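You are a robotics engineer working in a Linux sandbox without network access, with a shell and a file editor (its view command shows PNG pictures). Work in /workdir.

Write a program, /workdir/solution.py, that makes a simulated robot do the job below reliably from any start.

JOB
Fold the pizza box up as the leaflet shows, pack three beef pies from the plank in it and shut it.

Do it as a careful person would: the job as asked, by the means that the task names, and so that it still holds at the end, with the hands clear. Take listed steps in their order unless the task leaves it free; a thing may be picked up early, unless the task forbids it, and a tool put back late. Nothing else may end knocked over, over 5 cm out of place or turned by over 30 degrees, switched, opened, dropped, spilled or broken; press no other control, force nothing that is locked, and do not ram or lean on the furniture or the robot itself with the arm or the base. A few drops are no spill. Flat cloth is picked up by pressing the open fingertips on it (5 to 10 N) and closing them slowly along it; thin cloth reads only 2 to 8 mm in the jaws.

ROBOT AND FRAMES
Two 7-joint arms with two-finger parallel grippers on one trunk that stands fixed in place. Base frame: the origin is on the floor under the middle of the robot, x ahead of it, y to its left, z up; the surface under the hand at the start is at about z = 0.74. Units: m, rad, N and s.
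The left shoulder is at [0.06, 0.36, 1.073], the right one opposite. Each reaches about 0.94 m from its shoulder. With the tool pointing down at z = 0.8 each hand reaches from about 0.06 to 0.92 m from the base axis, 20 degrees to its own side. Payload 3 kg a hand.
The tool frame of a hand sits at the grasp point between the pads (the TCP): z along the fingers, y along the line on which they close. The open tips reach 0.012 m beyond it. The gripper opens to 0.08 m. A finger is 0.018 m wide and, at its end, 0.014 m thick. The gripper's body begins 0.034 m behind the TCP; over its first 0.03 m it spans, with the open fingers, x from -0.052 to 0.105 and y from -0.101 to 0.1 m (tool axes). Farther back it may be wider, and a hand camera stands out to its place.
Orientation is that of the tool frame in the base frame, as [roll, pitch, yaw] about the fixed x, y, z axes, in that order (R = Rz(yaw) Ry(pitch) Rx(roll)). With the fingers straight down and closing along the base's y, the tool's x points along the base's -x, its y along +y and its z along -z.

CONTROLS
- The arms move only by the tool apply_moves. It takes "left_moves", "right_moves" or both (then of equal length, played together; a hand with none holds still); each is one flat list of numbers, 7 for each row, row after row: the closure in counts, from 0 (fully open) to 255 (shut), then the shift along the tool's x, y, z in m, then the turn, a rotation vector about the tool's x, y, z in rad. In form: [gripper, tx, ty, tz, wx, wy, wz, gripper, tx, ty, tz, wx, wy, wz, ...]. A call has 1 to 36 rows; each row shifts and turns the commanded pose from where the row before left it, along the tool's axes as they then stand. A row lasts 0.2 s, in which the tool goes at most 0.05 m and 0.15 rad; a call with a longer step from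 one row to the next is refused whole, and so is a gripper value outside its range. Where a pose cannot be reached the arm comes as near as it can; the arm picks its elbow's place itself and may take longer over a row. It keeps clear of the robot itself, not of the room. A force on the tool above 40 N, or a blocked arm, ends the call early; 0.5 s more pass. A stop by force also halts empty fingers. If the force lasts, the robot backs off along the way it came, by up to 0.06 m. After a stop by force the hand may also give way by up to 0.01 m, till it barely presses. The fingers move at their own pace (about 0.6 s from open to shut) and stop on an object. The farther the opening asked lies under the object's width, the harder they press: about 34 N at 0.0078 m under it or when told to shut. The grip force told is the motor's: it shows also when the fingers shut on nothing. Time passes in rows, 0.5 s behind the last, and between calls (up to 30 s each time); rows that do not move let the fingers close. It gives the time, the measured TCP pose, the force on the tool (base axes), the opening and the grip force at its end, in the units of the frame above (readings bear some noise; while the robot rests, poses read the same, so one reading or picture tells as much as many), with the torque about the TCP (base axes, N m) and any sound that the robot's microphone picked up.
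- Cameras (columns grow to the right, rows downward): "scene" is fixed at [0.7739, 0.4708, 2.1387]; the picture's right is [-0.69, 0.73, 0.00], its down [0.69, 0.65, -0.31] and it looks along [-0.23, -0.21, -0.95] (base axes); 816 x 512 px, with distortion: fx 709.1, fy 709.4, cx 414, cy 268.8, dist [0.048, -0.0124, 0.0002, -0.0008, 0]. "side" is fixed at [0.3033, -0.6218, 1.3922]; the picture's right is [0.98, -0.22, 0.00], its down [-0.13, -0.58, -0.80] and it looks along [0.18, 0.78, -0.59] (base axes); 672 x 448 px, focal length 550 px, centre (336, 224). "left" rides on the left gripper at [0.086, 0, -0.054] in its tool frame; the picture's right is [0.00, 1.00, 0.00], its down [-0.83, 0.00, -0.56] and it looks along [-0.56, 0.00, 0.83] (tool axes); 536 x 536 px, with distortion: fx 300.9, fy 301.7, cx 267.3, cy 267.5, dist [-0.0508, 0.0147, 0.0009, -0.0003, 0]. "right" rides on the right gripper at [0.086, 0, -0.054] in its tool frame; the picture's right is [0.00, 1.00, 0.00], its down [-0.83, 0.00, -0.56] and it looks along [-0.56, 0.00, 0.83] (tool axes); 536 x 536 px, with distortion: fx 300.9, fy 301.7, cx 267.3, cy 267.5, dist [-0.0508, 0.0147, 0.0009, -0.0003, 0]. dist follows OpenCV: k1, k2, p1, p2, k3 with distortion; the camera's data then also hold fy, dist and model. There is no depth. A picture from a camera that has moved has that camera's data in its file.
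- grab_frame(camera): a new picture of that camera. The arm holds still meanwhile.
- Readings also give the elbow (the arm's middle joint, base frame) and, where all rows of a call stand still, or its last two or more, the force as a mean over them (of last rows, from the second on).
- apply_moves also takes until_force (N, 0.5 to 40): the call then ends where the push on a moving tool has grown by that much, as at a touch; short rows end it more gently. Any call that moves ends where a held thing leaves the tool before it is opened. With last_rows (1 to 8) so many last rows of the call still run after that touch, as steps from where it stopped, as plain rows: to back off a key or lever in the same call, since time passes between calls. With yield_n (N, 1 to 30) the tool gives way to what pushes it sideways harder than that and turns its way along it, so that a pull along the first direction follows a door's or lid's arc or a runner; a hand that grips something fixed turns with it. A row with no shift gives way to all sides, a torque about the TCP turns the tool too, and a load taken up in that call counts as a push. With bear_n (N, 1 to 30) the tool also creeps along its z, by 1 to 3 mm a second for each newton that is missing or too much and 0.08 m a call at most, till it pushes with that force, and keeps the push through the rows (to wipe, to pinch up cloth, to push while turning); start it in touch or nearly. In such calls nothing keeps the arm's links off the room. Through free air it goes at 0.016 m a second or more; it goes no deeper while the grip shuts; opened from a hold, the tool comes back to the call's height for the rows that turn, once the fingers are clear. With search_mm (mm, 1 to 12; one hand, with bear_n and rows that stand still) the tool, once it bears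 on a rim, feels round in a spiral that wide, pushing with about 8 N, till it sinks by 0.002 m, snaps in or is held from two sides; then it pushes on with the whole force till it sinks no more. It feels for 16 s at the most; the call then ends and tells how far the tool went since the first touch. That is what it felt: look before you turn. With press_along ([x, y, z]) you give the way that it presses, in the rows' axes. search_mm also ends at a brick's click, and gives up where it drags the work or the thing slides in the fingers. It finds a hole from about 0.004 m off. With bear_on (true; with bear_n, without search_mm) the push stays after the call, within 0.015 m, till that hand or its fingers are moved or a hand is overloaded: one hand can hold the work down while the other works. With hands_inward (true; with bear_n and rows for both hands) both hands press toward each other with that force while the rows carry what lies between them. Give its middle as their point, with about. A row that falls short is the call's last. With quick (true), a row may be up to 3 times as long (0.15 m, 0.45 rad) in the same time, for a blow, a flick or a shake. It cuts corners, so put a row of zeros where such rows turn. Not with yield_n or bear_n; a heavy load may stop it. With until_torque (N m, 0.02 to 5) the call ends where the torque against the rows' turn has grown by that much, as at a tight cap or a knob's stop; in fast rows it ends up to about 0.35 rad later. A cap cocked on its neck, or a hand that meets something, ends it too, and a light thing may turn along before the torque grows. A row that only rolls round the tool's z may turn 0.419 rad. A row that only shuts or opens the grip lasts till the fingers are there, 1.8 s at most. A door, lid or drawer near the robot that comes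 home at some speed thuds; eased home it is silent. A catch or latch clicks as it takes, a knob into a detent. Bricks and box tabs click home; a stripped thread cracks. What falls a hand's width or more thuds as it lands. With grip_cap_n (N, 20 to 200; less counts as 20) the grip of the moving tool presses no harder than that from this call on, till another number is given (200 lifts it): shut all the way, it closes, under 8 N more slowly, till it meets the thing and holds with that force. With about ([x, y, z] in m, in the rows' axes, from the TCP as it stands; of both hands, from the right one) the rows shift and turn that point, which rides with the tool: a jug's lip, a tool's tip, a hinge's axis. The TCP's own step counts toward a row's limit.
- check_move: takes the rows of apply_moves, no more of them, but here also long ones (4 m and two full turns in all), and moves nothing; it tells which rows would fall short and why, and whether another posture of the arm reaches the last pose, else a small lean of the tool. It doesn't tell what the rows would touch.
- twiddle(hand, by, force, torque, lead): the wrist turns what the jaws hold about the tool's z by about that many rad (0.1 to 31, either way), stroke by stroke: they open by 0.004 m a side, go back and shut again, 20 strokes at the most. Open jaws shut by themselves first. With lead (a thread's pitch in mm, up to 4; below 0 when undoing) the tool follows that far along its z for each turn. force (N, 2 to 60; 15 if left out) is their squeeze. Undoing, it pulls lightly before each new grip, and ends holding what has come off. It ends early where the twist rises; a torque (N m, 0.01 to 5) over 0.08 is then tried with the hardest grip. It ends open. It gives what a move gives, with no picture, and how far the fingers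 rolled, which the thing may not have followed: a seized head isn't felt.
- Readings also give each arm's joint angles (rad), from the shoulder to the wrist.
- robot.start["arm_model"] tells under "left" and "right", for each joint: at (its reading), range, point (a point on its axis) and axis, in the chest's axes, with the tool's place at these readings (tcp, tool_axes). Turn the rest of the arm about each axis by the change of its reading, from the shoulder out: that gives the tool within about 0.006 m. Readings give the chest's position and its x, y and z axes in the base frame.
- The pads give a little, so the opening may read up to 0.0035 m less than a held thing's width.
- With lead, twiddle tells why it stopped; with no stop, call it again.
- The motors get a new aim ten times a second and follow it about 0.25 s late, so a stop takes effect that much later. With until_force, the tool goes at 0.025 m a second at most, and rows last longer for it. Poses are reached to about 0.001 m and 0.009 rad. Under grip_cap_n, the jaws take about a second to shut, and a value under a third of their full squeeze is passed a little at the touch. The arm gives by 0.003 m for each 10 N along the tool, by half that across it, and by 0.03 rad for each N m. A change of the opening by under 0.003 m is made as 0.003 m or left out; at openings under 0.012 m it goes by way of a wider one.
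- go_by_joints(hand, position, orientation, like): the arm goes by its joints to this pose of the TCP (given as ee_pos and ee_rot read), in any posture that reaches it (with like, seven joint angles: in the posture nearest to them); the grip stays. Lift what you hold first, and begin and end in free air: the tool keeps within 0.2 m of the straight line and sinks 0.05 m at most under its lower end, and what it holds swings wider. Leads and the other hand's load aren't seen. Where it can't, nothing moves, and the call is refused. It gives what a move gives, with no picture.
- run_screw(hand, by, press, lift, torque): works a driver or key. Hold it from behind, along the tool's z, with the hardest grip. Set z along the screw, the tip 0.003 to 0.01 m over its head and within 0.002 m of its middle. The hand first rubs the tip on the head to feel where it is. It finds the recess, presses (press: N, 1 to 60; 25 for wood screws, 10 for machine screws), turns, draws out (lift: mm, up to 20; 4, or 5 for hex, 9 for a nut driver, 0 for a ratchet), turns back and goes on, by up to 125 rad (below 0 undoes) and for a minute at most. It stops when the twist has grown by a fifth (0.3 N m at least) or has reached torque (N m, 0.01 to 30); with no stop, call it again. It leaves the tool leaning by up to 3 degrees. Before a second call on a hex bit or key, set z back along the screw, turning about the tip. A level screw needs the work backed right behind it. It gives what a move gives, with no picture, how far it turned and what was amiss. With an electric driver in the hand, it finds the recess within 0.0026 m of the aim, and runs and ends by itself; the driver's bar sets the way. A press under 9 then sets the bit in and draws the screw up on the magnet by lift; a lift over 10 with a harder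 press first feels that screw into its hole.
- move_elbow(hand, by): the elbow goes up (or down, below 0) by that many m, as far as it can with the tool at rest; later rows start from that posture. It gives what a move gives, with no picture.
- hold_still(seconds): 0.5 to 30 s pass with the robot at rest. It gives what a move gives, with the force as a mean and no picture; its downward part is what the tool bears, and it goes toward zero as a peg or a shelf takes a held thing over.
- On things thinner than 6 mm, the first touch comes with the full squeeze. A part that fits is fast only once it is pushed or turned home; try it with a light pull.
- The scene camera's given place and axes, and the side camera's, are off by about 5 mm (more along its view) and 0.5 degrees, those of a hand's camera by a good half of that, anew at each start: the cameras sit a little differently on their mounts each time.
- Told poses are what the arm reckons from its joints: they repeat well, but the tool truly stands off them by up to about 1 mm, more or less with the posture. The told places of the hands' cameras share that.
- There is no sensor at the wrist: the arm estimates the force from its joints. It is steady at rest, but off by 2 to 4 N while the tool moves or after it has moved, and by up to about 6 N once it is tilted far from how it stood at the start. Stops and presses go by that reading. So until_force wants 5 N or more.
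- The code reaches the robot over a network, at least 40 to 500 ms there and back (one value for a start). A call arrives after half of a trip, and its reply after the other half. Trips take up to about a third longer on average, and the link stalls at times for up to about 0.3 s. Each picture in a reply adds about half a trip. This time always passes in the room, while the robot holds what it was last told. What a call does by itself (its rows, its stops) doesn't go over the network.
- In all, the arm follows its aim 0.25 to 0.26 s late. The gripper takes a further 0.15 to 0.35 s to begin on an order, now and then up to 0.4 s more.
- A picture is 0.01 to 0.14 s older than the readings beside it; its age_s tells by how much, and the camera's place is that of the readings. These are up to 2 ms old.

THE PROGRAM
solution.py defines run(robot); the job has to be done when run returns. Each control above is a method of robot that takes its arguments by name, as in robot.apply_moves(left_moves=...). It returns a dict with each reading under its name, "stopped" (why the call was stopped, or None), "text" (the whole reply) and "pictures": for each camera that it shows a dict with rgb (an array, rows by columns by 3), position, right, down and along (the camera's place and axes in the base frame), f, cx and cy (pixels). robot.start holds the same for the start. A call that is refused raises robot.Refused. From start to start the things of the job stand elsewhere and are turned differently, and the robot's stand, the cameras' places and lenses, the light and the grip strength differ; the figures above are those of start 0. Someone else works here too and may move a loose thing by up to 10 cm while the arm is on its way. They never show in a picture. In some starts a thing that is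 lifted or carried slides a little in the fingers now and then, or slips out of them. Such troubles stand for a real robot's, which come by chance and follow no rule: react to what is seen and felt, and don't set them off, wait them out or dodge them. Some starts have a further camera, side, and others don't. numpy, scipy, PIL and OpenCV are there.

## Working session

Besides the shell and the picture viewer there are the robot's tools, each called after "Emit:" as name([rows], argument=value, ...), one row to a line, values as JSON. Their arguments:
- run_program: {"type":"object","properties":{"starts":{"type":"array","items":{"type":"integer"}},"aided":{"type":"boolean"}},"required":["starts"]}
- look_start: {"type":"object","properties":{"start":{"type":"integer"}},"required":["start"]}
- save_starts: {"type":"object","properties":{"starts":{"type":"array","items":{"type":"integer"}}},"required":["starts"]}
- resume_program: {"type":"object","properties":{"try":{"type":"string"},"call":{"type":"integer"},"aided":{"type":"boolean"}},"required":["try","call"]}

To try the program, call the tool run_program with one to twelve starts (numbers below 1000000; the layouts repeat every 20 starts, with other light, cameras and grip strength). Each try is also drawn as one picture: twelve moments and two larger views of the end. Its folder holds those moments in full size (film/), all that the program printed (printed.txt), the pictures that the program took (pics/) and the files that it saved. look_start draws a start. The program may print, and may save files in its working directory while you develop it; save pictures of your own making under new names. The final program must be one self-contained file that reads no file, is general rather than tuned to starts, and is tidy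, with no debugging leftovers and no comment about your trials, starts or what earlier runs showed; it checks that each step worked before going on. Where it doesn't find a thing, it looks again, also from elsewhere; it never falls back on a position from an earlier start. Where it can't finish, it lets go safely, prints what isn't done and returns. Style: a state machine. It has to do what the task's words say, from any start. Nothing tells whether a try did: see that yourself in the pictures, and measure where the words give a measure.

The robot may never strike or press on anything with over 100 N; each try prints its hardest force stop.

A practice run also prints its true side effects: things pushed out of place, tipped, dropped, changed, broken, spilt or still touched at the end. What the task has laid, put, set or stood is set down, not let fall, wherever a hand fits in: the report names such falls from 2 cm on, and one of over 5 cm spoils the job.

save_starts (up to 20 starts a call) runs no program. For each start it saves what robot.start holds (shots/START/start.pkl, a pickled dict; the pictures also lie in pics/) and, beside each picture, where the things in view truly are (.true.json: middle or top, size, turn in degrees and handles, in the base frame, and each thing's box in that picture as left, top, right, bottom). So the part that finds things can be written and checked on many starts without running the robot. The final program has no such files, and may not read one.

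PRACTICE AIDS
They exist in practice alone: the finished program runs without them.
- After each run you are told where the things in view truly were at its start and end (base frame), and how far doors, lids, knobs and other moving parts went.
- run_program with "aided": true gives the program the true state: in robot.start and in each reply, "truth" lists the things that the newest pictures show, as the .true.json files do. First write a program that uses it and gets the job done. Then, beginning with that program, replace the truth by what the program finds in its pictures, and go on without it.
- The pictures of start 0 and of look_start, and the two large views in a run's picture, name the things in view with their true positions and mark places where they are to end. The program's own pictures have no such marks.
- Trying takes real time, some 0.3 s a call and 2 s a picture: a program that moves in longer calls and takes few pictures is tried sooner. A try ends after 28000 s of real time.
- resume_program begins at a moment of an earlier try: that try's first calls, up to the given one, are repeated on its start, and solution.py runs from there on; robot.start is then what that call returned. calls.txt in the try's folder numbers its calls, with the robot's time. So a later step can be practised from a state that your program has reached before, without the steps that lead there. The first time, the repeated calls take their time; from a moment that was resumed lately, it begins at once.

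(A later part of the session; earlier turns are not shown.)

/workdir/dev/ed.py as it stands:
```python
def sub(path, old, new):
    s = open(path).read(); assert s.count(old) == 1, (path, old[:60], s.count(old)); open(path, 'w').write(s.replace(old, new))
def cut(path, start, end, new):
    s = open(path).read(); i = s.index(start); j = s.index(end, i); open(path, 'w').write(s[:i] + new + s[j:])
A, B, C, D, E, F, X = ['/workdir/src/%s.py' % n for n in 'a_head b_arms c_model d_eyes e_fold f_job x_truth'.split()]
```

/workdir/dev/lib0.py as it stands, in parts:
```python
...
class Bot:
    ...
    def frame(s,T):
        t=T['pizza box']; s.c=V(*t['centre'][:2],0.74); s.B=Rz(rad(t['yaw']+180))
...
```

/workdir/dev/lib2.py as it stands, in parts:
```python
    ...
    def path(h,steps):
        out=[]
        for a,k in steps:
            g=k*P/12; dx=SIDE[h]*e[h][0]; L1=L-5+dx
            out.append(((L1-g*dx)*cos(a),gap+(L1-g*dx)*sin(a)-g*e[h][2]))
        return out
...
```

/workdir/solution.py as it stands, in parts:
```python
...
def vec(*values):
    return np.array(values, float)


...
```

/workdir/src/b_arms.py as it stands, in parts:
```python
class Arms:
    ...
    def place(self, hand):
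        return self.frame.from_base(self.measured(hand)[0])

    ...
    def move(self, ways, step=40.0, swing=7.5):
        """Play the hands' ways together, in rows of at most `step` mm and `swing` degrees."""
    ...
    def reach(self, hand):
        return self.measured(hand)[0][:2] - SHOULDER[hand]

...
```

```bash
cd /workdir; cut -c1-170 runs/155_start271/log.txt; cut -c1-150 runs/155_start271/trace.txt | sed 's/ elb.*q3 [-0-9.]* [-0-9.]*//' | grep -E "press|fold_wings|lift_edge|fold_flap"
```

```text
find          t=395 box 552 -22 0.9 front=90 top=80 inner=99 fS=89 fW=14 fFe=90 fBe=91 nS=89 nW=11 nFe=90 nBe=90 !TRUE [-0.8  1.   0.2] nFe=0
wings         t=434 box 528 -14 9.4 fW=42 nW=20 !TRUE [-0.9  0.4  0.3] nFe=0
wings         t=442 box 528 -14 9.4  !TRUE [-1.   0.5  0.3] nFe=0
wings         t=473 box 526 -13 9.6 nW=44 !TRUE [-1.1  0.5  0.3] nFe=0
flap          t=519 box 525 -11 9.6 flap=104 !TRUE [-1.1  0.5  0.4] nFe=0
lid_off_table t=554 box 524 -11 9.7 back=11 lid=-2 flap=102 !TRUE [-0.9  0.2  0.2] nFe=0
lid_up        t=593 box 523 -10 9.9 back=34 lid=7 flap=104 !TRUE [-1.   0.9  0.2] nFe=0
pack          t=626 box 523 -10 9.9 flap=102 !TRUE [-0.9  0.8  0.2] nFe=0
drag          t=645 box 555 -50 0.1  !TRUE [-1.1  0.9  0.1] nFe=0
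pack          t=680 box 555 -50 0.1  !TRUE [-1.1  0.9  0.1] nFe=0
pack          t=714 box 555 -50 0.1  !TRUE [-0.9  0.9  0.1] nFe=0
shut          t=758 box 555 -1 0.5 back=92 lid=75 fW=87 fBe=84 nW=86 nBe=85 !TRUE [-0.6 -0.   0.2] nFe=0
shut          t=766 box 555 -1 0.6 fW=89 nW=88 !TRUE [-0.6  0.1  0.3] nFe=0
press         t=786 box 555 -2 0.7 lid=90 !TRUE [-1.1  0.2  0.4] nFe=0
401 _move/press l[ 1 -179 18] e[0.5 1 -0.7] F[-1 1 1] w80.0 g0 
402 _move/press l[ 1 -180 15] e[0.7 -0.5 4.8] F[-3 4 9] w80.0 g0 
404 _move/press l[ 1 -180 15] e[3.3 -3.3 13 ] F[1 -2 20] w80.0 g0 
406 _move/fold_wings r[94 -296 19] e[-0.1 -0 -0.4] F[1 1 0] w79.6 g0 
407 _move/fold_wings r[80 -298 30] e[1.9 -1.4 0.5] F[6 -1 -2] w80.0 g2 fW=30
  407 _move/fold_wings l[-1 -180 14] e[1.8 -3.3 12.8] F[-3 1 21] w80.0 g0 
409 _move/fold_wings r[66 -298 44] e[2.6 -1.4 2.7] F[7 -2 2] w80.0 g2 fW=58
  409 _move/fold_wings l[-1 -180 14] e[1.4 -3.3 12.8] F[-3 1 21] w80.0 g0 
411 _move/fold_wings r[46 -297 45] e[1.9 -0.5 1.7] F[6 1 3] w80.0 g2 fW=90
  411 _move/fold_wings l[-1 -180 14] e[1.4 -3.3 12.8] F[-4 1 21] w80.0 g0 
413 _move/fold_wings r[92 -296 76] e[-0.5 -0.2 0.2] F[-1 3 2] w79.6 g0 fW=44
415 _move/fold_wings r[-95 -296 20] e[-0.5 0.4 0.4] F[2 2 0] w79.6 g0 
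417 _move/fold_wings r[-82 -296 29] e[-2.8 -0.2 -1.2] F[-7 -0 0] w80.0 g1 nW=22
  417 _move/fold_wings l[ 2 -179 14] e[4.7 -1.8 12.8] F[2 2 20] w80.0 g0 
419 _move/fold_wings r[-68 -297 42] e[-3.6 -1.4 -0.5] F[-14 -4 3] w80.0 g2 nW=42
  419 _move/fold_wings l[ 4 -178 15] e[6.5 -0.7 13 ] F[6 2 20] w79.2 g0 
421 _move/fold_wings r[-47 -298 45] e[-3.3 -2 1.7] F[-15 -7 8] w80.0 g2 nW=50
  421 _move/fold_wings l[ 5 -175 14] e[7.9 1.8 12.7] F[7 7 19] w79.2 g0 
423 _move/fold_wings r[-91 -296 78] e[0.9 0.3 -0.1] F[0 -0 -0] w79.6 g0 nW=22
424 _move/fold_wings r[ 1 -381 120] e[0.7 -0.6 0.2] F[0 2 1] w79.6 g0 
448 _move/press l[-0 -179 17] e[-0 0.7 -1.6] F[-2 1 -0] w80.0 g0 
449 _move/press l[ 1 -180 14] e[0.7 0.3 4.6] F[-3 4 9] w80.0 g0 
451 _move/press l[ 1 -180 14] e[2.8 -2.9 12.7] F[-1 1 20] w80.0 g0 
452 _move/fold_wings r[-94 -296 20] e[-0.6 -0.2 0.6] F[1 2 1] w79.8 g0 
454 _move/fold_wings r[-79 -296 28] e[-2.2 0.3 -0.8] F[-5 -2 -1] w80.0 g1 nW=37
  454 _move/fold_wings l[ 1 -180 14] e[3 -2.7 12.7] F[-0 0 19] w80.0 g0 
456 _move/fold_wings r[-65 -296 40] e[-2.1 -0.1 -0 ] F[-7 -1 2] w80.0 g1 nW=63
  456 _move/fold_wings l[ 1 -179 14] e[3.4 -2.6 12.7] F[0 1 20] w80.0 g0 
458 _move/fold_wings r[-46 -296 43] e[-2.4 0.3 0.3] F[-5 -1 0] w80.0 g1 nW=92
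  458 _move/fold_wings l[ 1 -180 14] e[3.4 -2.8 12.8] F[0 1 20] w80.0 g0 
461 _move/fold_wings r[-91 -296 73] e[1 0.2 0.2] F[-2 1 2] w79.8 g0 nW=45
462 _move/fold_wings r[ 1 -380 120] e[0.6 -0.1 -0.2] F[1 1 -0] w79.8 g0 
479 _move/press l[-0 -178 18] e[-0.4 1.6 -0.7] F[-1 1 1] w80.0 g0 
480 _move/press l[ 1 -180 15] e[0.7 -0.4 4.7] F[-3 5 9] w80.0 g0 
482 _move/press l[ 1 -181 14] e[3.1 -4.1 12.7] F[1 1 19] w80.0 g0 
488 _move/lift_edge r[-1 -373 16] e[-0.6 -5.3 -0.2] F[1 -13 -3] w20.4 g0 flap=4
491 _move/lift_edge r[-1 -380 26] e[-0.7 0.7 -0.1] F[-0 2 -1] w20.4 g0 flap=16
492 _move/fold_flap r[-1 -376 14] e[-0.6 0.6 0.1] F[0 1 0] w20.4 g0 
497 _move/fold_flap r[ 1 -311 18] e[0.6 0.7 1.3] F[1 1 4] w20.4 g0 flap=172
505 _move/fold_flap r[ 1 -356 37] e[0.8 0.4 -0.5] F[1 1 1] w20.4 g0 flap=102
528 _move/press l[0 46 20] e[0.2 0.4 0.9] F[-2 2 -0] w80.0 g0 
530 _move/press l[1 46 17] e[0.9 -0.1 6.2] F[-2 4 14] w80.0 g0 
531 _move/press l[1 46 17] e[2.5 -1.8 7.7] F[-0 -0 16] w80.0 g0 
564 _move/press l[0 46 20] e[0 -0.1 0.1] F[-1 1 1] w80.0 g0 
566 _move/press l[1 46 17] e[0.5 -0.3 6.1] F[-5 5 15] w80.0 g0 
566 _move/press l[1 46 16] e[2.2 -1.9 7.6] F[-1 2 18] w80.0 g0 
769 _move/press_lid l[1 60 114] e[0.5 0.5 -0.5] F[-2 2 0] w40.0 g0 
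772 _move/press_lid l[1 60 62] e[1 0.4 2.9] F[-5 3 9] w40.0 g0 lid=89
```

```bash
cd /workdir; ls dev src; cat dev/mk2.sh; grep -n "def press" -A32 src/*.py | head -80
```

```text
dev:
brief.sh
cam.py
ds.py
e1.py
e10.py
e11.py
e12.py
e13.py
e14.py
e15.py
e16.py
e17.py
e2.py
e3.py
e4.py
e5.py
e6.py
e7.py
e8.py
e9.py
ed.py
final_v1.py
final_v2.py
final_v3.py
final_v4.py
geo.py
ik.py
last.sh
lib0.py
lib1.py
lib2.py
lib3.py
lib4.py
maps.py
mk.sh
mk2.sh
mont.py
res.py
rp.py
rs.py
run.py
tr.sh
v0.py
v1.py
v2.py
v3.py
walls.py
x1.py
x2.py
x3.py
x4.py
x5.py
xs.sh
y1.py
y2.py
y3.py

src:
a_head.py
b_arms.py
c_model.py
d_eyes.py
e_fold.py
f_job.py
x_truth.py
#!/bin/bash
# dev build: the program plus logs; "final" builds the program alone
cd /workdir; python - "$1" <<'PY'
import sys
parts = [open('src/%s.py' % n).read().strip('\n') for n in 'a_head b_arms c_model d_eyes e_fold f_job'.split()]
if sys.argv[1] != 'final': parts += [open('src/x_truth.py').read()] + ([open(sys.argv[1]).read()] if sys.argv[1] else [])
open('solution.py', 'w').write('\n\n\n'.join(parts) + '\n')
PY
python -m py_compile solution.py
src/b_arms.py:171:    def press(self, hand, u, v, axes, opening, force, hover=110):
src/b_arms.py-172-        """Set the fingertips on flat card and bear on it with about `force` N.
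src/b_arms.py-173-
src/b_arms.py-174-        A stretched arm gives more, and outward too, so it aims deeper and a little toward its shoulder.
src/b_arms.py-175-        """
src/b_arms.py-176-        corners = [(x, y, TIP) for x in (-FINGER_HALF, FINGER_HALF)
src/b_arms.py-177-                   for y in (-opening / 2 - FINGER_THICK, opening / 2 + FINGER_THICK)]
src/b_arms.py-178-        touch = CARD - min((axes @ corner)[2] for corner in corners)
src/b_arms.py-179-        self.fly({hand: [(vec(u, v, hover), axes, opening), (vec(u, v, touch + 8),), (vec(u, v, touch + 3),)]})
src/b_arms.py-180-        self.move({hand: (vec(u, v, touch - 6),)}, step=2.5)
src/b_arms.py-181-        if abs(self.give(hand)[2] - 6) > 3.5:
src/b_arms.py-182-            raise Trouble('the fingertips did not come down on flat card')
src/b_arms.py-183-        reach = vec(*self.reach(hand), 0) @ self.frame.axes
src/b_arms.py-184-        stretch = np.linalg.norm(reach)
src/b_arms.py-185-        depth, inward = force / np.interp(stretch, (400, 760), (2.8, 1.65)), np.interp(stretch, (400, 760), (1, 4))
src/b_arms.py-186-        self.move({hand: (vec(u, v, self.place(hand)[2] - depth) - inward * reach / stretch,)}, step=2.5)
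src/b_arms.py-187-
src/b_arms.py-188-    def feel_table(self, poses):
src/b_arms.py-189-        """Touch the table at waypoints that are reckoned to lie on it; tells how much higher each hand finds it."""
src/b_arms.py-190-        self.fly({hand: [(place + height * UP, *rest) for height in (70, 8, 3, 3)] for hand, (place, *rest) in poses.items()})
src/b_arms.py-191-        self.move({hand: [(pose[0] - 2.5 * UP,)] * 2 for hand, pose in poses.items()}, step=1)
src/b_arms.py-192-        level = {hand: self.give(hand)[2] - 2.5 for hand in poses}
src/b_arms.py-193-        if max(level.values()) > 1.8:
src/b_arms.py-194-            raise Trouble('a finger did not come down on the bare table')
src/b_arms.py-195-        return {hand: height if height > -1.6 else 0.0 for hand, height in level.items()}     # else beyond its edge
src/b_arms.py-196-
src/b_arms.py-197-    def rise(self, hand, height=110):
src/b_arms.py-198-        place, _ = self.aimed(hand)
src/b_arms.py-199-        self.fly({hand: [(place + 6 * UP,), (place + 14 * UP,), (vec(*place[:2], max(height, place[2] + 14)),)]})
src/b_arms.py-200-
src/b_arms.py-201-
--
src/e_fold.py:510:    def press_lid(self):
src/e_fold.py-511-        arms = self.arms
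src/e_fold.py-512-        arms.fly({'left': [(vec(0, 60, 170), tool(0), 40), (vec(0, 60, 115),)]})
src/e_fold.py-513-        arms.move({'left': (vec(0, 60, 59.5),)}, step=4)
src/e_fold.py-514-        arms.wait(4)
src/e_fold.py-515-        arms.rise('left', 150)
src/e_fold.py-516-
src/e_fold.py-517-
--
src/f_job.py:355:    def press(self):
src/f_job.py-356-        self.folder.press_lid()
src/f_job.py-357-
src/f_job.py-358-
src/f_job.py-359-def run(robot):
src/f_job.py-360-    Job(robot).run()
```

```bash
cd /workdir; python - <<'PY'
import sys; sys.path.insert(0,'dev')
from ed import *
sub(B, '''        """Set the fingertips on flat card and bear on it with about `force` N.

        A stretched arm gives more, and outward too, so it aims deeper and a little toward its shoulder.
        """
''', '''        """Set the fingertips on flat card and bear on it with about `force` N; a stretched arm gives more."""
''')
sub(B, '''        reach = vec(*self.reach(hand), 0) @ self.frame.axes
        stretch = np.linalg.norm(reach)
        depth, inward = force / np.interp(stretch, (400, 760), (2.8, 1.65)), np.interp(stretch, (400, 760), (1, 4))
        self.move({hand: (vec(u, v, self.place(hand)[2] - depth) - inward * reach / stretch,)}, step=2.5)
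''', '''        stiffness = np.interp(np.linalg.norm(self.reach(hand)), (400, 760), (2.8, 1.65))
        self.move({hand: (vec(u, v, self.place(hand)[2] - force / stiffness),)}, step=2.5)
''')
PY
grep -n "def reach" -A6 src/b_arms.py; grep -n "reach(" src/*.py; dev/mk2.sh final; cp solution.py dev/final_v5.py; diff dev/final_v4.py dev/final_v5.py; wc -l solution.py
```

```text
132:    def reach(self, hand):
133-        return self.measured(hand)[0][:2] - SHOULDER[hand]
134-
135-    def elbow_aside(self, hand):
136-        reach = self.reach(hand)
137-        elbow = 1000 * vec(*self.reply[hand + '_elbow'][:2]) - SHOULDER[hand]
138-        return abs(reach[0] * elbow[1] - reach[1] * elbow[0]) / np.linalg.norm(reach)
src/b_arms.py:132:    def reach(self, hand):
src/b_arms.py:136:        reach = self.reach(hand)
src/b_arms.py:180:        stiffness = np.interp(np.linalg.norm(self.reach(hand)), (400, 760), (2.8, 1.65))
src/d_eyes.py:50:        def reach(values):
src/d_eyes.py:59:            here, seen = reach(values), np.isfinite(misses)
src/d_eyes.py:60:            slopes = np.array([reach(values + 0.05 * unit) - here for unit in np.eye(len(values))]).T[seen] / 0.05
211a212,214
>     def reach(self, hand):
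>         return self.measured(hand)[0][:2] - SHOULDER[hand]
> 
213c216
<         reach = self.measured(hand)[0][:2] - SHOULDER[hand]
---
>         reach = self.reach(hand)
248,249c251,252
<     def press(self, hand, u, v, axes, opening, depth, hover=110):
<         """Set the fingertips on flat card and aim `depth` below it."""
---
>     def press(self, hand, u, v, axes, opening, force, hover=110):
>         """Set the fingertips on flat card and bear on it with about `force` N; a stretched arm gives more."""
254,255c257,258
<         self.move({hand: (vec(u, v, touch - depth),)}, step=2.5)
<         if abs(self.give(hand)[2] - depth) > 3.5:
---
>         self.move({hand: (vec(u, v, touch - 6),)}, step=2.5)
>         if abs(self.give(hand)[2] - 6) > 3.5:
256a260,261
>         stiffness = np.interp(np.linalg.norm(self.reach(hand)), (400, 760), (2.8, 1.65))
>         self.move({hand: (vec(u, v, self.place(hand)[2] - force / stiffness),)}, step=2.5)
787c792
<         arms.press(holder, 0, -end * 175, tool(end * 90), 80, 9)
---
>         arms.press(holder, 0, -end * 175, tool(end * 90), 80, 24)
810c815
<         arms.press('right', 0, -72, tool(0, (8, 0)), 20, 9)
---
>         arms.press('right', 0, -72, tool(0, (8, 0)), 20, 24)
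928c933
<         self.arms.press('left', 0, -180, tool(-90, (0, 6)), 80, 9)
---
>         self.arms.press('left', 0, -180, tool(-90, (0, 6)), 80, 22)
981c986
<         self.arms.press('left', 0, 46, axes, 80, 6, hover=80)
---
>         self.arms.press('left', 0, 46, axes, 80, 17.5, hover=80)
1436 solution.py
```

Emit:
run_program(starts=[291,290,311,295,280,281,282,283,284,285,286,287])

```text
start 291: the program ran to its end; ended at 748 s after 373 calls; force stops 0; side effects: none; picture: runs/156_start291/film.png
truly, at the start (base frame, m): pizza box middle [0.67, 0.062, 0.741], turned 142.0 degrees; beef pie middle [0.676, 0.449, 0.766], turned -50.0 degrees; pizza box inside top [0.669, 0.061, 0.743], turned 142.0 degrees; beef pie middle [0.578, 0.461, 0.766], turned -10.0 degrees; beef pie middle [0.774, 0.46, 0.766], turned -90.0 degrees; pizza box back wall middle [0.597, -0.033, 0.741], turned to -0.0 degrees (shut 90.0, open 0.0); pizza box left back ear middle [0.688, -0.103, 0.741], turned to 0.0 degrees (shut 90.0, open 0.0); pizza box left side middle [0.762, -0.008, 0.741], turned to 0.0 degrees (shut 90.0, open 0.0); pizza box lid middle [0.526, -0.124, 0.741], turned to 0.0 degrees (shut 90.0, open 0.0); pizza box left lid wing middle [0.608, -0.192, 0.741], turned to 0.0 degrees (shut 90.0, open 0.0); pizza box right back ear middle [0.506, 0.038, 0.741], turned to 0.0 degrees (shut 90.0, open 0.0); pizza box right side middle [0.579, 0.133, 0.741], turned to 0.0 degrees (shut 90.0, open 0.0); pizza box front wall middle [0.744, 0.158, 0.741], turned to -0.0 degrees (shut 90.0, open 0.0); pizza box left front ear middle [0.837, 0.089, 0.741], turned to -0.0 degrees (shut 90.0, open 0.0); pizza box right lid wing middle [0.44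, -0.062, 0.741], turned to 0.0 degrees (shut 90.0, open 0.0); pizza box wall top middle [0.761, 0.18, 0.741], turned to -0.0 degrees (shut 90.0, open 0.0)
truly, at the end (base frame, m): pizza box middle [0.557, 0.022, 0.741], turned 178.0 degrees; beef pie middle [0.559, -0.004, 0.757], turned -142.0 degrees; pizza box inside top [0.557, 0.02, 0.743], turned 178.0 degrees; beef pie middle [0.517, 0.057, 0.757], turned 177.0 degrees; beef pie middle [0.602, 0.054, 0.757], turned -103.0 degrees; pizza box wall top middle [0.56, 0.115, 0.79], turned to 80.5 degrees (shut 90.0, open 0.0); pizza box lid middle [0.557, 0.017, 0.789], turned to 89.7 degrees (shut 90.0, open 0.0); pizza box lid flap middle [0.56, 0.105, 0.77], turned to 99.3 degrees (shut 90.0, open 0.0); pizza box inner wall middle [0.56, 0.111, 0.767], turned to 98.5 degrees (shut 90.0, open 0.0); pizza box front wall middle [0.56, 0.119, 0.766], turned to 89.5 degrees (shut 90.0, open 0.0); pizza box left front ear middle [0.623, 0.113, 0.766], turned to 89.6 degrees (shut 90.0, open 0.0); pizza box right front ear middle [0.497, 0.117, 0.766], turned to 89.6 degrees (shut 90.0, open 0.0); pizza box left lid wing middle [0.645, 0.018, 0.771], turned to 87.6 degrees (shut 90.0, open 0.0); pizza box right lid wing middle [0.469, 0.023, 0.771], turned to 87.6 degrees (shut 90.0, open 0.0); pizza box back wall middle [0.554, -0.075, 0.766], turned to 90.3 degrees (shut 90.0, open 0.0); pizza box left side middle [0.649, 0.019, 0.766], turned to 89.1 degrees (shut 90.0, open 0.0)
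truly, parts that move: pizza box back wall turns from 90 (shut) to 0 (open) degrees: -0 at the start, -2.5 to 90.4 on the way, 90.3 at the end; pizza box left back ear turns from 90 (shut) to 0 (open) degrees: 0 at the start, -5.3 to 157.2 on the way, 89.8 at the end; pizza box left side turns from 90 (shut) to 0 (open) degrees: 0 at the start, 0 to 138 on the way, 89.1 at the end; pizza box lid turns from 90 (shut) to 0 (open) degrees: 0 at the start, -2 to 89.7 on the way, 89.7 at the end; pizza box left lid wing turns from 90 (shut) to 0 (open) degrees: 0 at the start, 0 to 103.1 on the way, 87.6 at the end; pizza box right back ear turns from 90 (shut) to 0 (open) degrees: 0 at the start, -3.3 to 157.8 on the way, 90.5 at the end; pizza box right side turns from 90 (shut) to 0 (open) degrees: 0 at the start, 0 to 136.7 on the way, 89.1 at the end; pizza box front wall turns from 90 (shut) to 0 (open) degrees: -0 at the start, -0.2 to 90.6 on the way, 89.5 at the end
The box is folded, packed and shut.

start 290: the program ran to its end; ended at 885 s after 419 calls; force stops 1, the hardest at 40 N; side effects: none; picture: runs/156_start290/film.png
truly, at the start (base frame, m): pizza box middle [0.606, 0.196, 0.741], turned 171.0 degrees; beef pie middle [0.68, 0.505, 0.766], turned -94.0 degrees; pizza box inside top [0.606, 0.194, 0.743], turned 171.0 degrees; beef pie middle [0.581, 0.499, 0.766], turned -54.0 degrees; beef pie middle [0.484, 0.517, 0.766], turned -14.0 degrees; pizza box right back ear middle [0.474, 0.095, 0.741], turned to 0.0 degrees (shut 90.0, open 0.0); pizza box right lid wing middle [0.465, -0.024, 0.741], turned to 0.0 degrees (shut 90.0, open 0.0); pizza box back wall middle [0.588, 0.077, 0.741], turned to -0.0 degrees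 (shut 90.0, open 0.0); pizza box lid middle [0.57, -0.037, 0.741], turned to 0.0 degrees (shut 90.0, open 0.0); pizza box right side middle [0.492, 0.214, 0.741], turned to 0.0 degrees (shut 90.0, open 0.0); plank middle [0.581, 0.505, 0.746], turned 86.0 degrees; pizza box right front ear middle [0.511, 0.335, 0.741], turned to -0.0 degrees (shut 90.0, open 0.0); pizza box left back ear middle [0.702, 0.06, 0.741], turned to 0.0 degrees (shut 90.0, open 0.0); pizza box lid flap middle [0.553, -0.147, 0.741], turned to 0.0 degrees (shut 90.0, open 0.0); pizza box left lid wing middle [0.674, -0.057, 0.741], turned to 0.0 degrees (shut 90.0, open 0.0); pizza box inner wall middle [0.633, 0.369, 0.741], turned to 0.0 degrees (shut 90.0, open 0.0)
truly, at the end (base frame, m): pizza box middle [0.499, 0.032, 0.741], turned 179.0 degrees; beef pie middle [0.499, 0.005, 0.757], turned -145.0 degrees; pizza box inside top [0.499, 0.03, 0.743], turned 179.0 degrees; beef pie middle [0.457, 0.067, 0.757], turned 175.0 degrees; beef pie middle [0.541, 0.064, 0.757], turned -106.0 degrees; pizza box wall top middle [0.501, 0.125, 0.79], turned to 77.6 degrees (shut 90.0, open 0.0); pizza box lid middle [0.499, 0.027, 0.789], turned to 89.5 degrees (shut 90.0, open 0.0); pizza box lid flap middle [0.501, 0.115, 0.77], turned to 98.9 degrees (shut 90.0, open 0.0); pizza box inner wall middle [0.501, 0.121, 0.767], turned to 101.4 degrees (shut 90.0, open 0.0); pizza box front wall middle [0.501, 0.128, 0.766], turned to 89.6 degrees (shut 90.0, open 0.0); pizza box left front ear middle [0.564, 0.123, 0.766], turned to 89.6 degrees (shut 90.0, open 0.0); pizza box right front ear middle [0.438, 0.126, 0.766], turned to 89.6 degrees (shut 90.0, open 0.0); pizza box left lid wing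 middle [0.586, 0.028, 0.771], turned to 87.6 degrees (shut 90.0, open 0.0); pizza box right lid wing middle [0.411, 0.032, 0.771], turned to 87.6 degrees (shut 90.0, open 0.0); pizza box left side middle [0.591, 0.029, 0.766], turned to 89.1 degrees (shut 90.0, open 0.0); pizza box right side middle [0.407, 0.034, 0.766], turned to 89.1 degrees (shut 90.0, open 0.0)
truly, parts that move: pizza box right back ear turns from 90 (shut) to 0 (open) degrees: 0 at the start, -2.5 to 157.4 on the way, 90.4 at the end; pizza box right lid wing turns from 90 (shut) to 0 (open) degrees: 0 at the start, -0.2 to 99.8 on the way, 87.6 at the end; pizza box back wall turns from 90 (shut) to 0 (open) degrees: -0 at the start, -1 to 90.5 on the way, 90.5 at the end; pizza box lid turns from 90 (shut) to 0 (open) degrees: 0 at the start, -2 to 89.5 on the way, 89.5 at the end; pizza box right side turns from 90 (shut) to 0 (open) degrees: 0 at the start, -0.1 to 136.1 on the way, 89.1 at the end; pizza box right front ear turns from 90 (shut) to 0 (open) degrees: -0 at the start, -2.4 to 157 on the way, 89.6 at the end; pizza box left back ear turns from 90 (shut) to 0 (open) degrees: 0 at the start, -2.3 to 157.4 on the way, 90 at the end; pizza box lid flap turns from 90 (shut) to 0 (open) degrees: 0 at the start, 0 to 172 on the way, 98.9 at the end
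While folding the front ears: stopped in row 11 (right hand): the force on the tool passed its limit at 40 N (the readings are from after the stop); the commanded pose is now the measured one
The box is folded, packed and shut.

start 311: the program ran to its end; ended at 836 s after 367 calls; force stops 0; side effects: none; picture: runs/156_start311/film.png
truly, at the start (base frame, m): pizza box middle [0.67, 0.062, 0.741], turned 142.0 degrees; beef pie middle [0.676, 0.449, 0.766], turned -50.0 degrees; pizza box inside top [0.669, 0.061, 0.743], turned 142.0 degrees; beef pie middle [0.578, 0.461, 0.766], turned -10.0 degrees; beef pie middle [0.774, 0.46, 0.766], turned -90.0 degrees; pizza box back wall middle [0.597, -0.033, 0.741], turned to -0.0 degrees (shut 90.0, open 0.0); pizza box right back ear middle [0.506, 0.038, 0.741], turned to 0.0 degrees (shut 90.0, open 0.0); pizza box lid middle [0.526, -0.124, 0.741], turned to 0.0 degrees (shut 90.0, open 0.0); pizza box right side middle [0.579, 0.133, 0.741], turned to 0.0 degrees (shut 90.0, open 0.0); pizza box left back ear middle [0.688, -0.103, 0.741], turned to 0.0 degrees (shut 90.0, open 0.0); pizza box right lid wing middle [0.44, -0.062, 0.741], turned to 0.0 degrees (shut 90.0, open 0.0); pizza box left side middle [0.762, -0.008, 0.741], turned to 0.0 degrees (shut 90.0, open 0.0); pizza box left lid wing middle [0.608, -0.192, 0.741], turned to 0.0 degrees (shut 90.0, open 0.0); pizza box front wall middle [0.744, 0.158, 0.741], turned to -0.0 degrees (shut 90.0, open 0.0); pizza box right front ear middle [0.654, 0.23, 0.741], turned to -0.0 degrees (shut 90.0, open 0.0); pizza box lid flap middle [0.458, -0.212, 0.741], turned to 0.0 degrees (shut 90.0, open 0.0)
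truly, at the end (base frame, m): pizza box middle [0.558, 0.024, 0.741], turned -178.0 degrees; beef pie middle [0.559, -0.002, 0.757], turned -138.0 degrees; pizza box inside top [0.558, 0.022, 0.743], turned -178.0 degrees; beef pie middle [0.597, 0.06, 0.757], turned -99.0 degrees; pizza box wall top middle [0.555, 0.117, 0.79], turned to 79.6 degrees (shut 90.0, open 0.0); pizza box lid middle [0.558, 0.019, 0.789], turned to 89.9 degrees (shut 90.0, open 0.0); pizza box lid flap middle [0.555, 0.107, 0.769], turned to 99.7 degrees (shut 90.0, open 0.0); pizza box inner wall middle [0.555, 0.114, 0.767], turned to 99.4 degrees (shut 90.0, open 0.0); pizza box front wall middle [0.555, 0.121, 0.766], turned to 89.5 degrees (shut 90.0, open 0.0); pizza box right front ear middle [0.493, 0.116, 0.766], turned to 89.6 degrees (shut 90.0, open 0.0); pizza box left front ear middle [0.618, 0.119, 0.766], turned to 89.6 degrees (shut 90.0, open 0.0); pizza box right lid wing middle [0.47, 0.02, 0.77], turned to 87.6 degrees (shut 90.0, open 0.0); pizza box left lid wing middle [0.646, 0.025, 0.77], turned to 87.6 degrees (shut 90.0, open 0.0); pizza box back wall middle [0.561, -0.072, 0.766], turned to 90.4 degrees (shut 90.0, open 0.0); pizza box right side middle [0.466, 0.021, 0.766], turned to 89.1 degrees (shut 90.0, open 0.0); pizza box left side middle [0.65, 0.027, 0.766], turned to 89.1 degrees (shut 90.0, open 0.0)
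truly, parts that move: pizza box back wall turns from 90 (shut) to 0 (open) degrees: -0 at the start, -0.7 to 90.5 on the way, 90.4 at the end; pizza box right back ear turns from 90 (shut) to 0 (open) degrees: 0 at the start, -3.5 to 157.4 on the way, 90.8 at the end; pizza box lid turns from 90 (shut) to 0 (open) degrees: 0 at the start, -2 to 89.9 on the way, 89.9 at the end; pizza box right side turns from 90 (shut) to 0 (open) degrees: 0 at the start, 0 to 136.7 on the way, 89.1 at the end; pizza box left back ear turns from 90 (shut) to 0 (open) degrees: 0 at the start, -1.9 to 157.7 on the way, 90.5 at the end; pizza box right lid wing turns from 90 (shut) to 0 (open) degrees: 0 at the start, 0 to 96.8 on the way, 87.6 at the end; pizza box left side turns from 90 (shut) to 0 (open) degrees: 0 at the start, 0 to 135.7 on the way, 89.1 at the end; pizza box left lid wing turns from 90 (shut) to 0 (open) degrees: 0 at the start, 0 to 99.4 on the way, 87.6 at the end
The box is folded, packed and shut.

start 295: the program ran to its end; ended at 689 s after 332 calls; force stops 0; side effects: none; picture: runs/156_start295/film.png
truly, at the start (base frame, m): pizza box middle [0.387, 0.09, 0.741], turned -175.0 degrees; beef pie middle [0.513, 0.53, 0.766], turned -144.0 degrees; pizza box inside top [0.388, 0.088, 0.743], turned -175.0 degrees; beef pie middle [0.378, 0.388, 0.766], turned 136.0 degrees; beef pie middle [0.436, 0.467, 0.766], turned 176.0 degrees; plank middle [0.441, 0.463, 0.746], turned -44.0 degrees; pizza box left side middle [0.503, 0.101, 0.741], turned to 0.0 degrees (shut 90.0, open 0.0); pizza box left back ear middle [0.513, -0.019, 0.741], turned to 0.0 degrees (shut 90.0, open 0.0); pizza box back wall middle [0.398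, -0.03, 0.741], turned to -0.0 degrees (shut 90.0, open 0.0); pizza box left front ear middle [0.491, 0.222, 0.741], turned to -0.0 degrees (shut 90.0, open 0.0); box leaflet middle [0.692, -0.086, 0.873], turned -95.0 degrees; pizza box front wall middle [0.376, 0.21, 0.741], turned to -0.0 degrees (shut 90.0, open 0.0); pizza box inner wall middle [0.371, 0.264, 0.741], turned to 0.0 degrees (shut 90.0, open 0.0); pizza box wall top middle [0.374, 0.238, 0.741], turned to -0.0 degrees (shut 90.0, open 0.0); pizza box right side middle [0.272, 0.079, 0.741], turned to 0.0 degrees (shut 90.0, open 0.0); pizza box left lid wing middle [0.515, -0.139, 0.741], turned to 0.0 degrees (shut 90.0, open 0.0)
truly, at the end (base frame, m): pizza box middle [0.407, 0.029, 0.741], turned -180.0 degrees; beef pie middle [0.408, 0.002, 0.757], turned 103.0 degrees; pizza box inside top [0.407, 0.027, 0.743], turned -180.0 degrees; beef pie middle [0.365, 0.061, 0.757], turned 87.0 degrees; beef pie middle [0.449, 0.062, 0.757], turned 127.0 degrees; pizza box wall top middle [0.406, 0.122, 0.79], turned to 80.3 degrees (shut 90.0, open 0.0); pizza box lid middle [0.407, 0.024, 0.789], turned to 90.0 degrees (shut 90.0, open 0.0); pizza box lid flap middle [0.406, 0.112, 0.769], turned to 99.8 degrees (shut 90.0, open 0.0); pizza box inner wall middle [0.406, 0.119, 0.767], turned to 98.7 degrees (shut 90.0, open 0.0); pizza box front wall middle [0.406, 0.126, 0.766], turned to 89.5 degrees (shut 90.0, open 0.0); pizza box right front ear middle [0.343, 0.122, 0.766], turned to 89.6 degrees (shut 90.0, open 0.0); pizza box right lid wing middle [0.319, 0.027, 0.77], turned to 87.7 degrees (shut 90.0, open 0.0); pizza box left lid wing middle [0.495, 0.028, 0.77], turned to 87.7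 degrees (shut 90.0, open 0.0); pizza box right side middle [0.315, 0.028, 0.766], turned to 89.2 degrees (shut 90.0, open 0.0); pizza box left side middle [0.499, 0.03, 0.766], turned to 89.2 degrees (shut 90.0, open 0.0); pizza box back wall middle [0.408, -0.068, 0.766], turned to 90.5 degrees (shut 90.0, open 0.0)
truly, parts that move: pizza box left side turns from 90 (shut) to 0 (open) degrees: 0 at the start, 0 to 137 on the way, 89.2 at the end; pizza box left back ear turns from 90 (shut) to 0 (open) degrees: 0 at the start, -3.8 to 155.4 on the way, 90 at the end; pizza box back wall turns from 90 (shut) to 0 (open) degrees: -0 at the start, -0.7 to 90.5 on the way, 90.5 at the end; pizza box left front ear turns from 90 (shut) to 0 (open) degrees: -0 at the start, -3.6 to 158 on the way, 89.6 at the end; pizza box front wall turns from 90 (shut) to 0 (open) degrees: -0 at the start, -0.2 to 90.8 on the way, 89.5 at the end; pizza box inner wall turns from 90 (shut) to 0 (open) degrees: 0 at the start, 0 to 107.3 on the way, 98.7 at the end; pizza box wall top turns from 90 (shut) to 0 (open) degrees: -0 at the start, -0.2 to 87.5 on the way, 80.3 at the end; pizza box right side turns from 90 (shut) to 0 (open) degrees: 0 at the start, 0 to 135.8 on the way, 89.2 at the end
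The box is folded, packed and shut.

start 280: the program ran to its end; ended at 720 s after 341 calls; force stops 0; side effects: none; picture: runs/156_start280/film.png
truly, at the start (base frame, m): pizza box middle [0.433, 0.145, 0.741], turned -157.0 degrees; beef pie middle [0.491, 0.568, 0.766], turned 44.0 degrees; pizza box inside top [0.434, 0.143, 0.743], turned -157.0 degrees; beef pie middle [0.628, 0.427, 0.766], turned 124.0 degrees; beef pie middle [0.568, 0.506, 0.766], turned 84.0 degrees; pizza box back wall middle [0.48, 0.034, 0.741], turned to -0.0 degrees (shut 90.0, open 0.0); pizza box left back ear middle [0.586, 0.079, 0.741], turned to 0.0 degrees (shut 90.0, open 0.0); pizza box left side middle [0.54, 0.19, 0.741], turned to 0.0 degrees (shut 90.0, open 0.0); pizza box right back ear middle [0.374, -0.011, 0.741], turned to 0.0 degrees (shut 90.0, open 0.0); pizza box right side middle [0.327, 0.1, 0.741], turned to 0.0 degrees (shut 90.0, open 0.0); pizza box lid middle [0.525, -0.073, 0.741], turned to 0.0 degrees (shut 90.0, open 0.0); pizza box left lid wing middle [0.624, -0.035, 0.741], turned to 0.0 degrees (shut 90.0, open 0.0); pizza box front wall middle [0.386, 0.256, 0.741], turned to -0.0 degrees (shut 90.0, open 0.0); pizza box right lid wing middle [0.429, -0.117, 0.741], turned to 0.0 degrees (shut 90.0, open 0.0); plank middle [0.564, 0.502, 0.746], turned -136.0 degrees; box leaflet middle [0.774, 0.016, 0.873], turned -90.0 degrees
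truly, at the end (base frame, m): pizza box middle [0.439, 0.029, 0.741], turned 179.0 degrees; beef pie middle [0.436, 0.003, 0.757], turned 37.0 degrees; pizza box inside top [0.439, 0.027, 0.743], turned 179.0 degrees; beef pie middle [0.398, 0.062, 0.757], turned -8.0 degrees; beef pie middle [0.482, 0.061, 0.757], turned -47.0 degrees; pizza box wall top middle [0.44, 0.122, 0.79], turned to 83.0 degrees (shut 90.0, open 0.0); pizza box lid middle [0.438, 0.024, 0.789], turned to 90.1 degrees (shut 90.0, open 0.0); pizza box lid flap middle [0.44, 0.112, 0.768], turned to 99.3 degrees (shut 90.0, open 0.0); pizza box inner wall middle [0.44, 0.119, 0.767], turned to 96.0 degrees (shut 90.0, open 0.0); pizza box front wall middle [0.44, 0.126, 0.766], turned to 89.4 degrees (shut 90.0, open 0.0); pizza box right front ear middle [0.378, 0.123, 0.766], turned to 89.6 degrees (shut 90.0, open 0.0); pizza box right lid wing middle [0.351, 0.029, 0.77], turned to 87.7 degrees (shut 90.0, open 0.0); pizza box left lid wing middle [0.526, 0.026, 0.77], turned to 87.7 degrees (shut 90.0, open 0.0); pizza box right side middle [0.347, 0.031, 0.766], turned to 89.2 degrees (shut 90.0, open 0.0); pizza box left side middle [0.53, 0.027, 0.766], turned to 89.2 degrees (shut 90.0, open 0.0); pizza box back wall middle [0.437, -0.067, 0.766], turned to 90.4 degrees (shut 90.0, open 0.0)
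truly, parts that move: pizza box back wall turns from 90 (shut) to 0 (open) degrees: -0 at the start, -0.7 to 90.5 on the way, 90.4 at the end; pizza box left back ear turns from 90 (shut) to 0 (open) degrees: 0 at the start, -0.6 to 156.1 on the way, 89.9 at the end; pizza box left side turns from 90 (shut) to 0 (open) degrees: 0 at the start, 0 to 134.7 on the way, 89.2 at the end; pizza box right back ear turns from 90 (shut) to 0 (open) degrees: 0 at the start, -6.8 to 157.6 on the way, 91.2 at the end; pizza box right side turns from 90 (shut) to 0 (open) degrees: 0 at the start, 0 to 139 on the way, 89.2 at the end; pizza box lid turns from 90 (shut) to 0 (open) degrees: 0 at the start, -1.9 to 90.1 on the way, 90.1 at the end; pizza box left lid wing turns from 90 (shut) to 0 (open) degrees: 0 at the start, 0 to 100.3 on the way, 87.7 at the end; pizza box front wall turns from 90 (shut) to 0 (open) degrees: -0 at the start, -0 to 90.6 on the way, 89.4 at the end
The box is folded, packed and shut.

start 281: the program ran to its end; ended at 768 s after 364 calls; force stops 0; side effects: none; picture: runs/156_start281/film.png
truly, at the start (base frame, m): pizza box middle [0.531, 0.166, 0.741], turned -172.0 degrees; beef pie middle [0.501, 0.48, 0.766], turned 73.0 degrees; pizza box inside top [0.531, 0.165, 0.743], turned -172.0 degrees; beef pie middle [0.689, 0.424, 0.766], turned 153.0 degrees; beef pie middle [0.598, 0.463, 0.766], turned 113.0 degrees; pizza box back wall middle [0.549, 0.047, 0.741], turned to -0.0 degrees (shut 90.0, open 0.0); pizza box right back ear middle [0.434, 0.031, 0.741], turned to 0.0 degrees (shut 90.0, open 0.0); pizza box right side middle [0.417, 0.15, 0.741], turned to 0.0 degrees (shut 90.0, open 0.0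); pizza box lid middle [0.565, -0.067, 0.741], turned to 0.0 degrees (shut 90.0, open 0.0); pizza box left back ear middle [0.663, 0.064, 0.741], turned to 0.0 degrees (shut 90.0, open 0.0); pizza box right lid wing middle [0.461, -0.086, 0.741], turned to 0.0 degrees (shut 90.0, open 0.0); pizza box left side middle [0.646, 0.183, 0.741], turned to 0.0 degrees (shut 90.0, open 0.0); pizza box left lid wing middle [0.671, -0.055, 0.741], turned to 0.0 degrees (shut 90.0, open 0.0); pizza box front wall middle [0.514, 0.286, 0.741], turned to -0.0 degrees (shut 90.0, open 0.0); pizza box right front ear middle [0.399, 0.271, 0.741], turned to -0.0 degrees (shut 90.0, open 0.0); pizza box wall top middle [0.51, 0.313, 0.741], turned to -0.0 degrees (shut 90.0, open 0.0)
truly, at the end (base frame, m): pizza box middle [0.464, 0.022, 0.741], turned -179.0 degrees; beef pie middle [0.465, -0.004, 0.757], turned 70.0 degrees; pizza box inside top [0.464, 0.02, 0.743], turned -179.0 degrees; beef pie middle [0.423, 0.056, 0.757], turned 24.0 degrees; beef pie middle [0.507, 0.057, 0.757], turned -15.0 degrees; pizza box wall top middle [0.463, 0.115, 0.79], turned to 79.7 degrees (shut 90.0, open 0.0); pizza box lid middle [0.464, 0.017, 0.789], turned to 89.8 degrees (shut 90.0, open 0.0); pizza box lid flap middle [0.463, 0.105, 0.769], turned to 99.3 degrees (shut 90.0, open 0.0); pizza box inner wall middle [0.463, 0.111, 0.767], turned to 99.3 degrees (shut 90.0, open 0.0); pizza box front wall middle [0.463, 0.118, 0.766], turned to 89.5 degrees (shut 90.0, open 0.0); pizza box right front ear middle [0.4, 0.114, 0.766], turned to 89.6 degrees (shut 90.0, open 0.0); pizza box left front ear middle [0.526, 0.116, 0.766], turned to 89.6 degrees (shut 90.0, open 0.0); pizza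 box right lid wing middle [0.376, 0.019, 0.77], turned to 87.6 degrees (shut 90.0, open 0.0); pizza box left lid wing middle [0.552, 0.021, 0.77], turned to 87.6 degrees (shut 90.0, open 0.0); pizza box back wall middle [0.465, -0.075, 0.766], turned to 90.5 degrees (shut 90.0, open 0.0); pizza box right side middle [0.372, 0.021, 0.766], turned to 89.1 degrees (shut 90.0, open 0.0)
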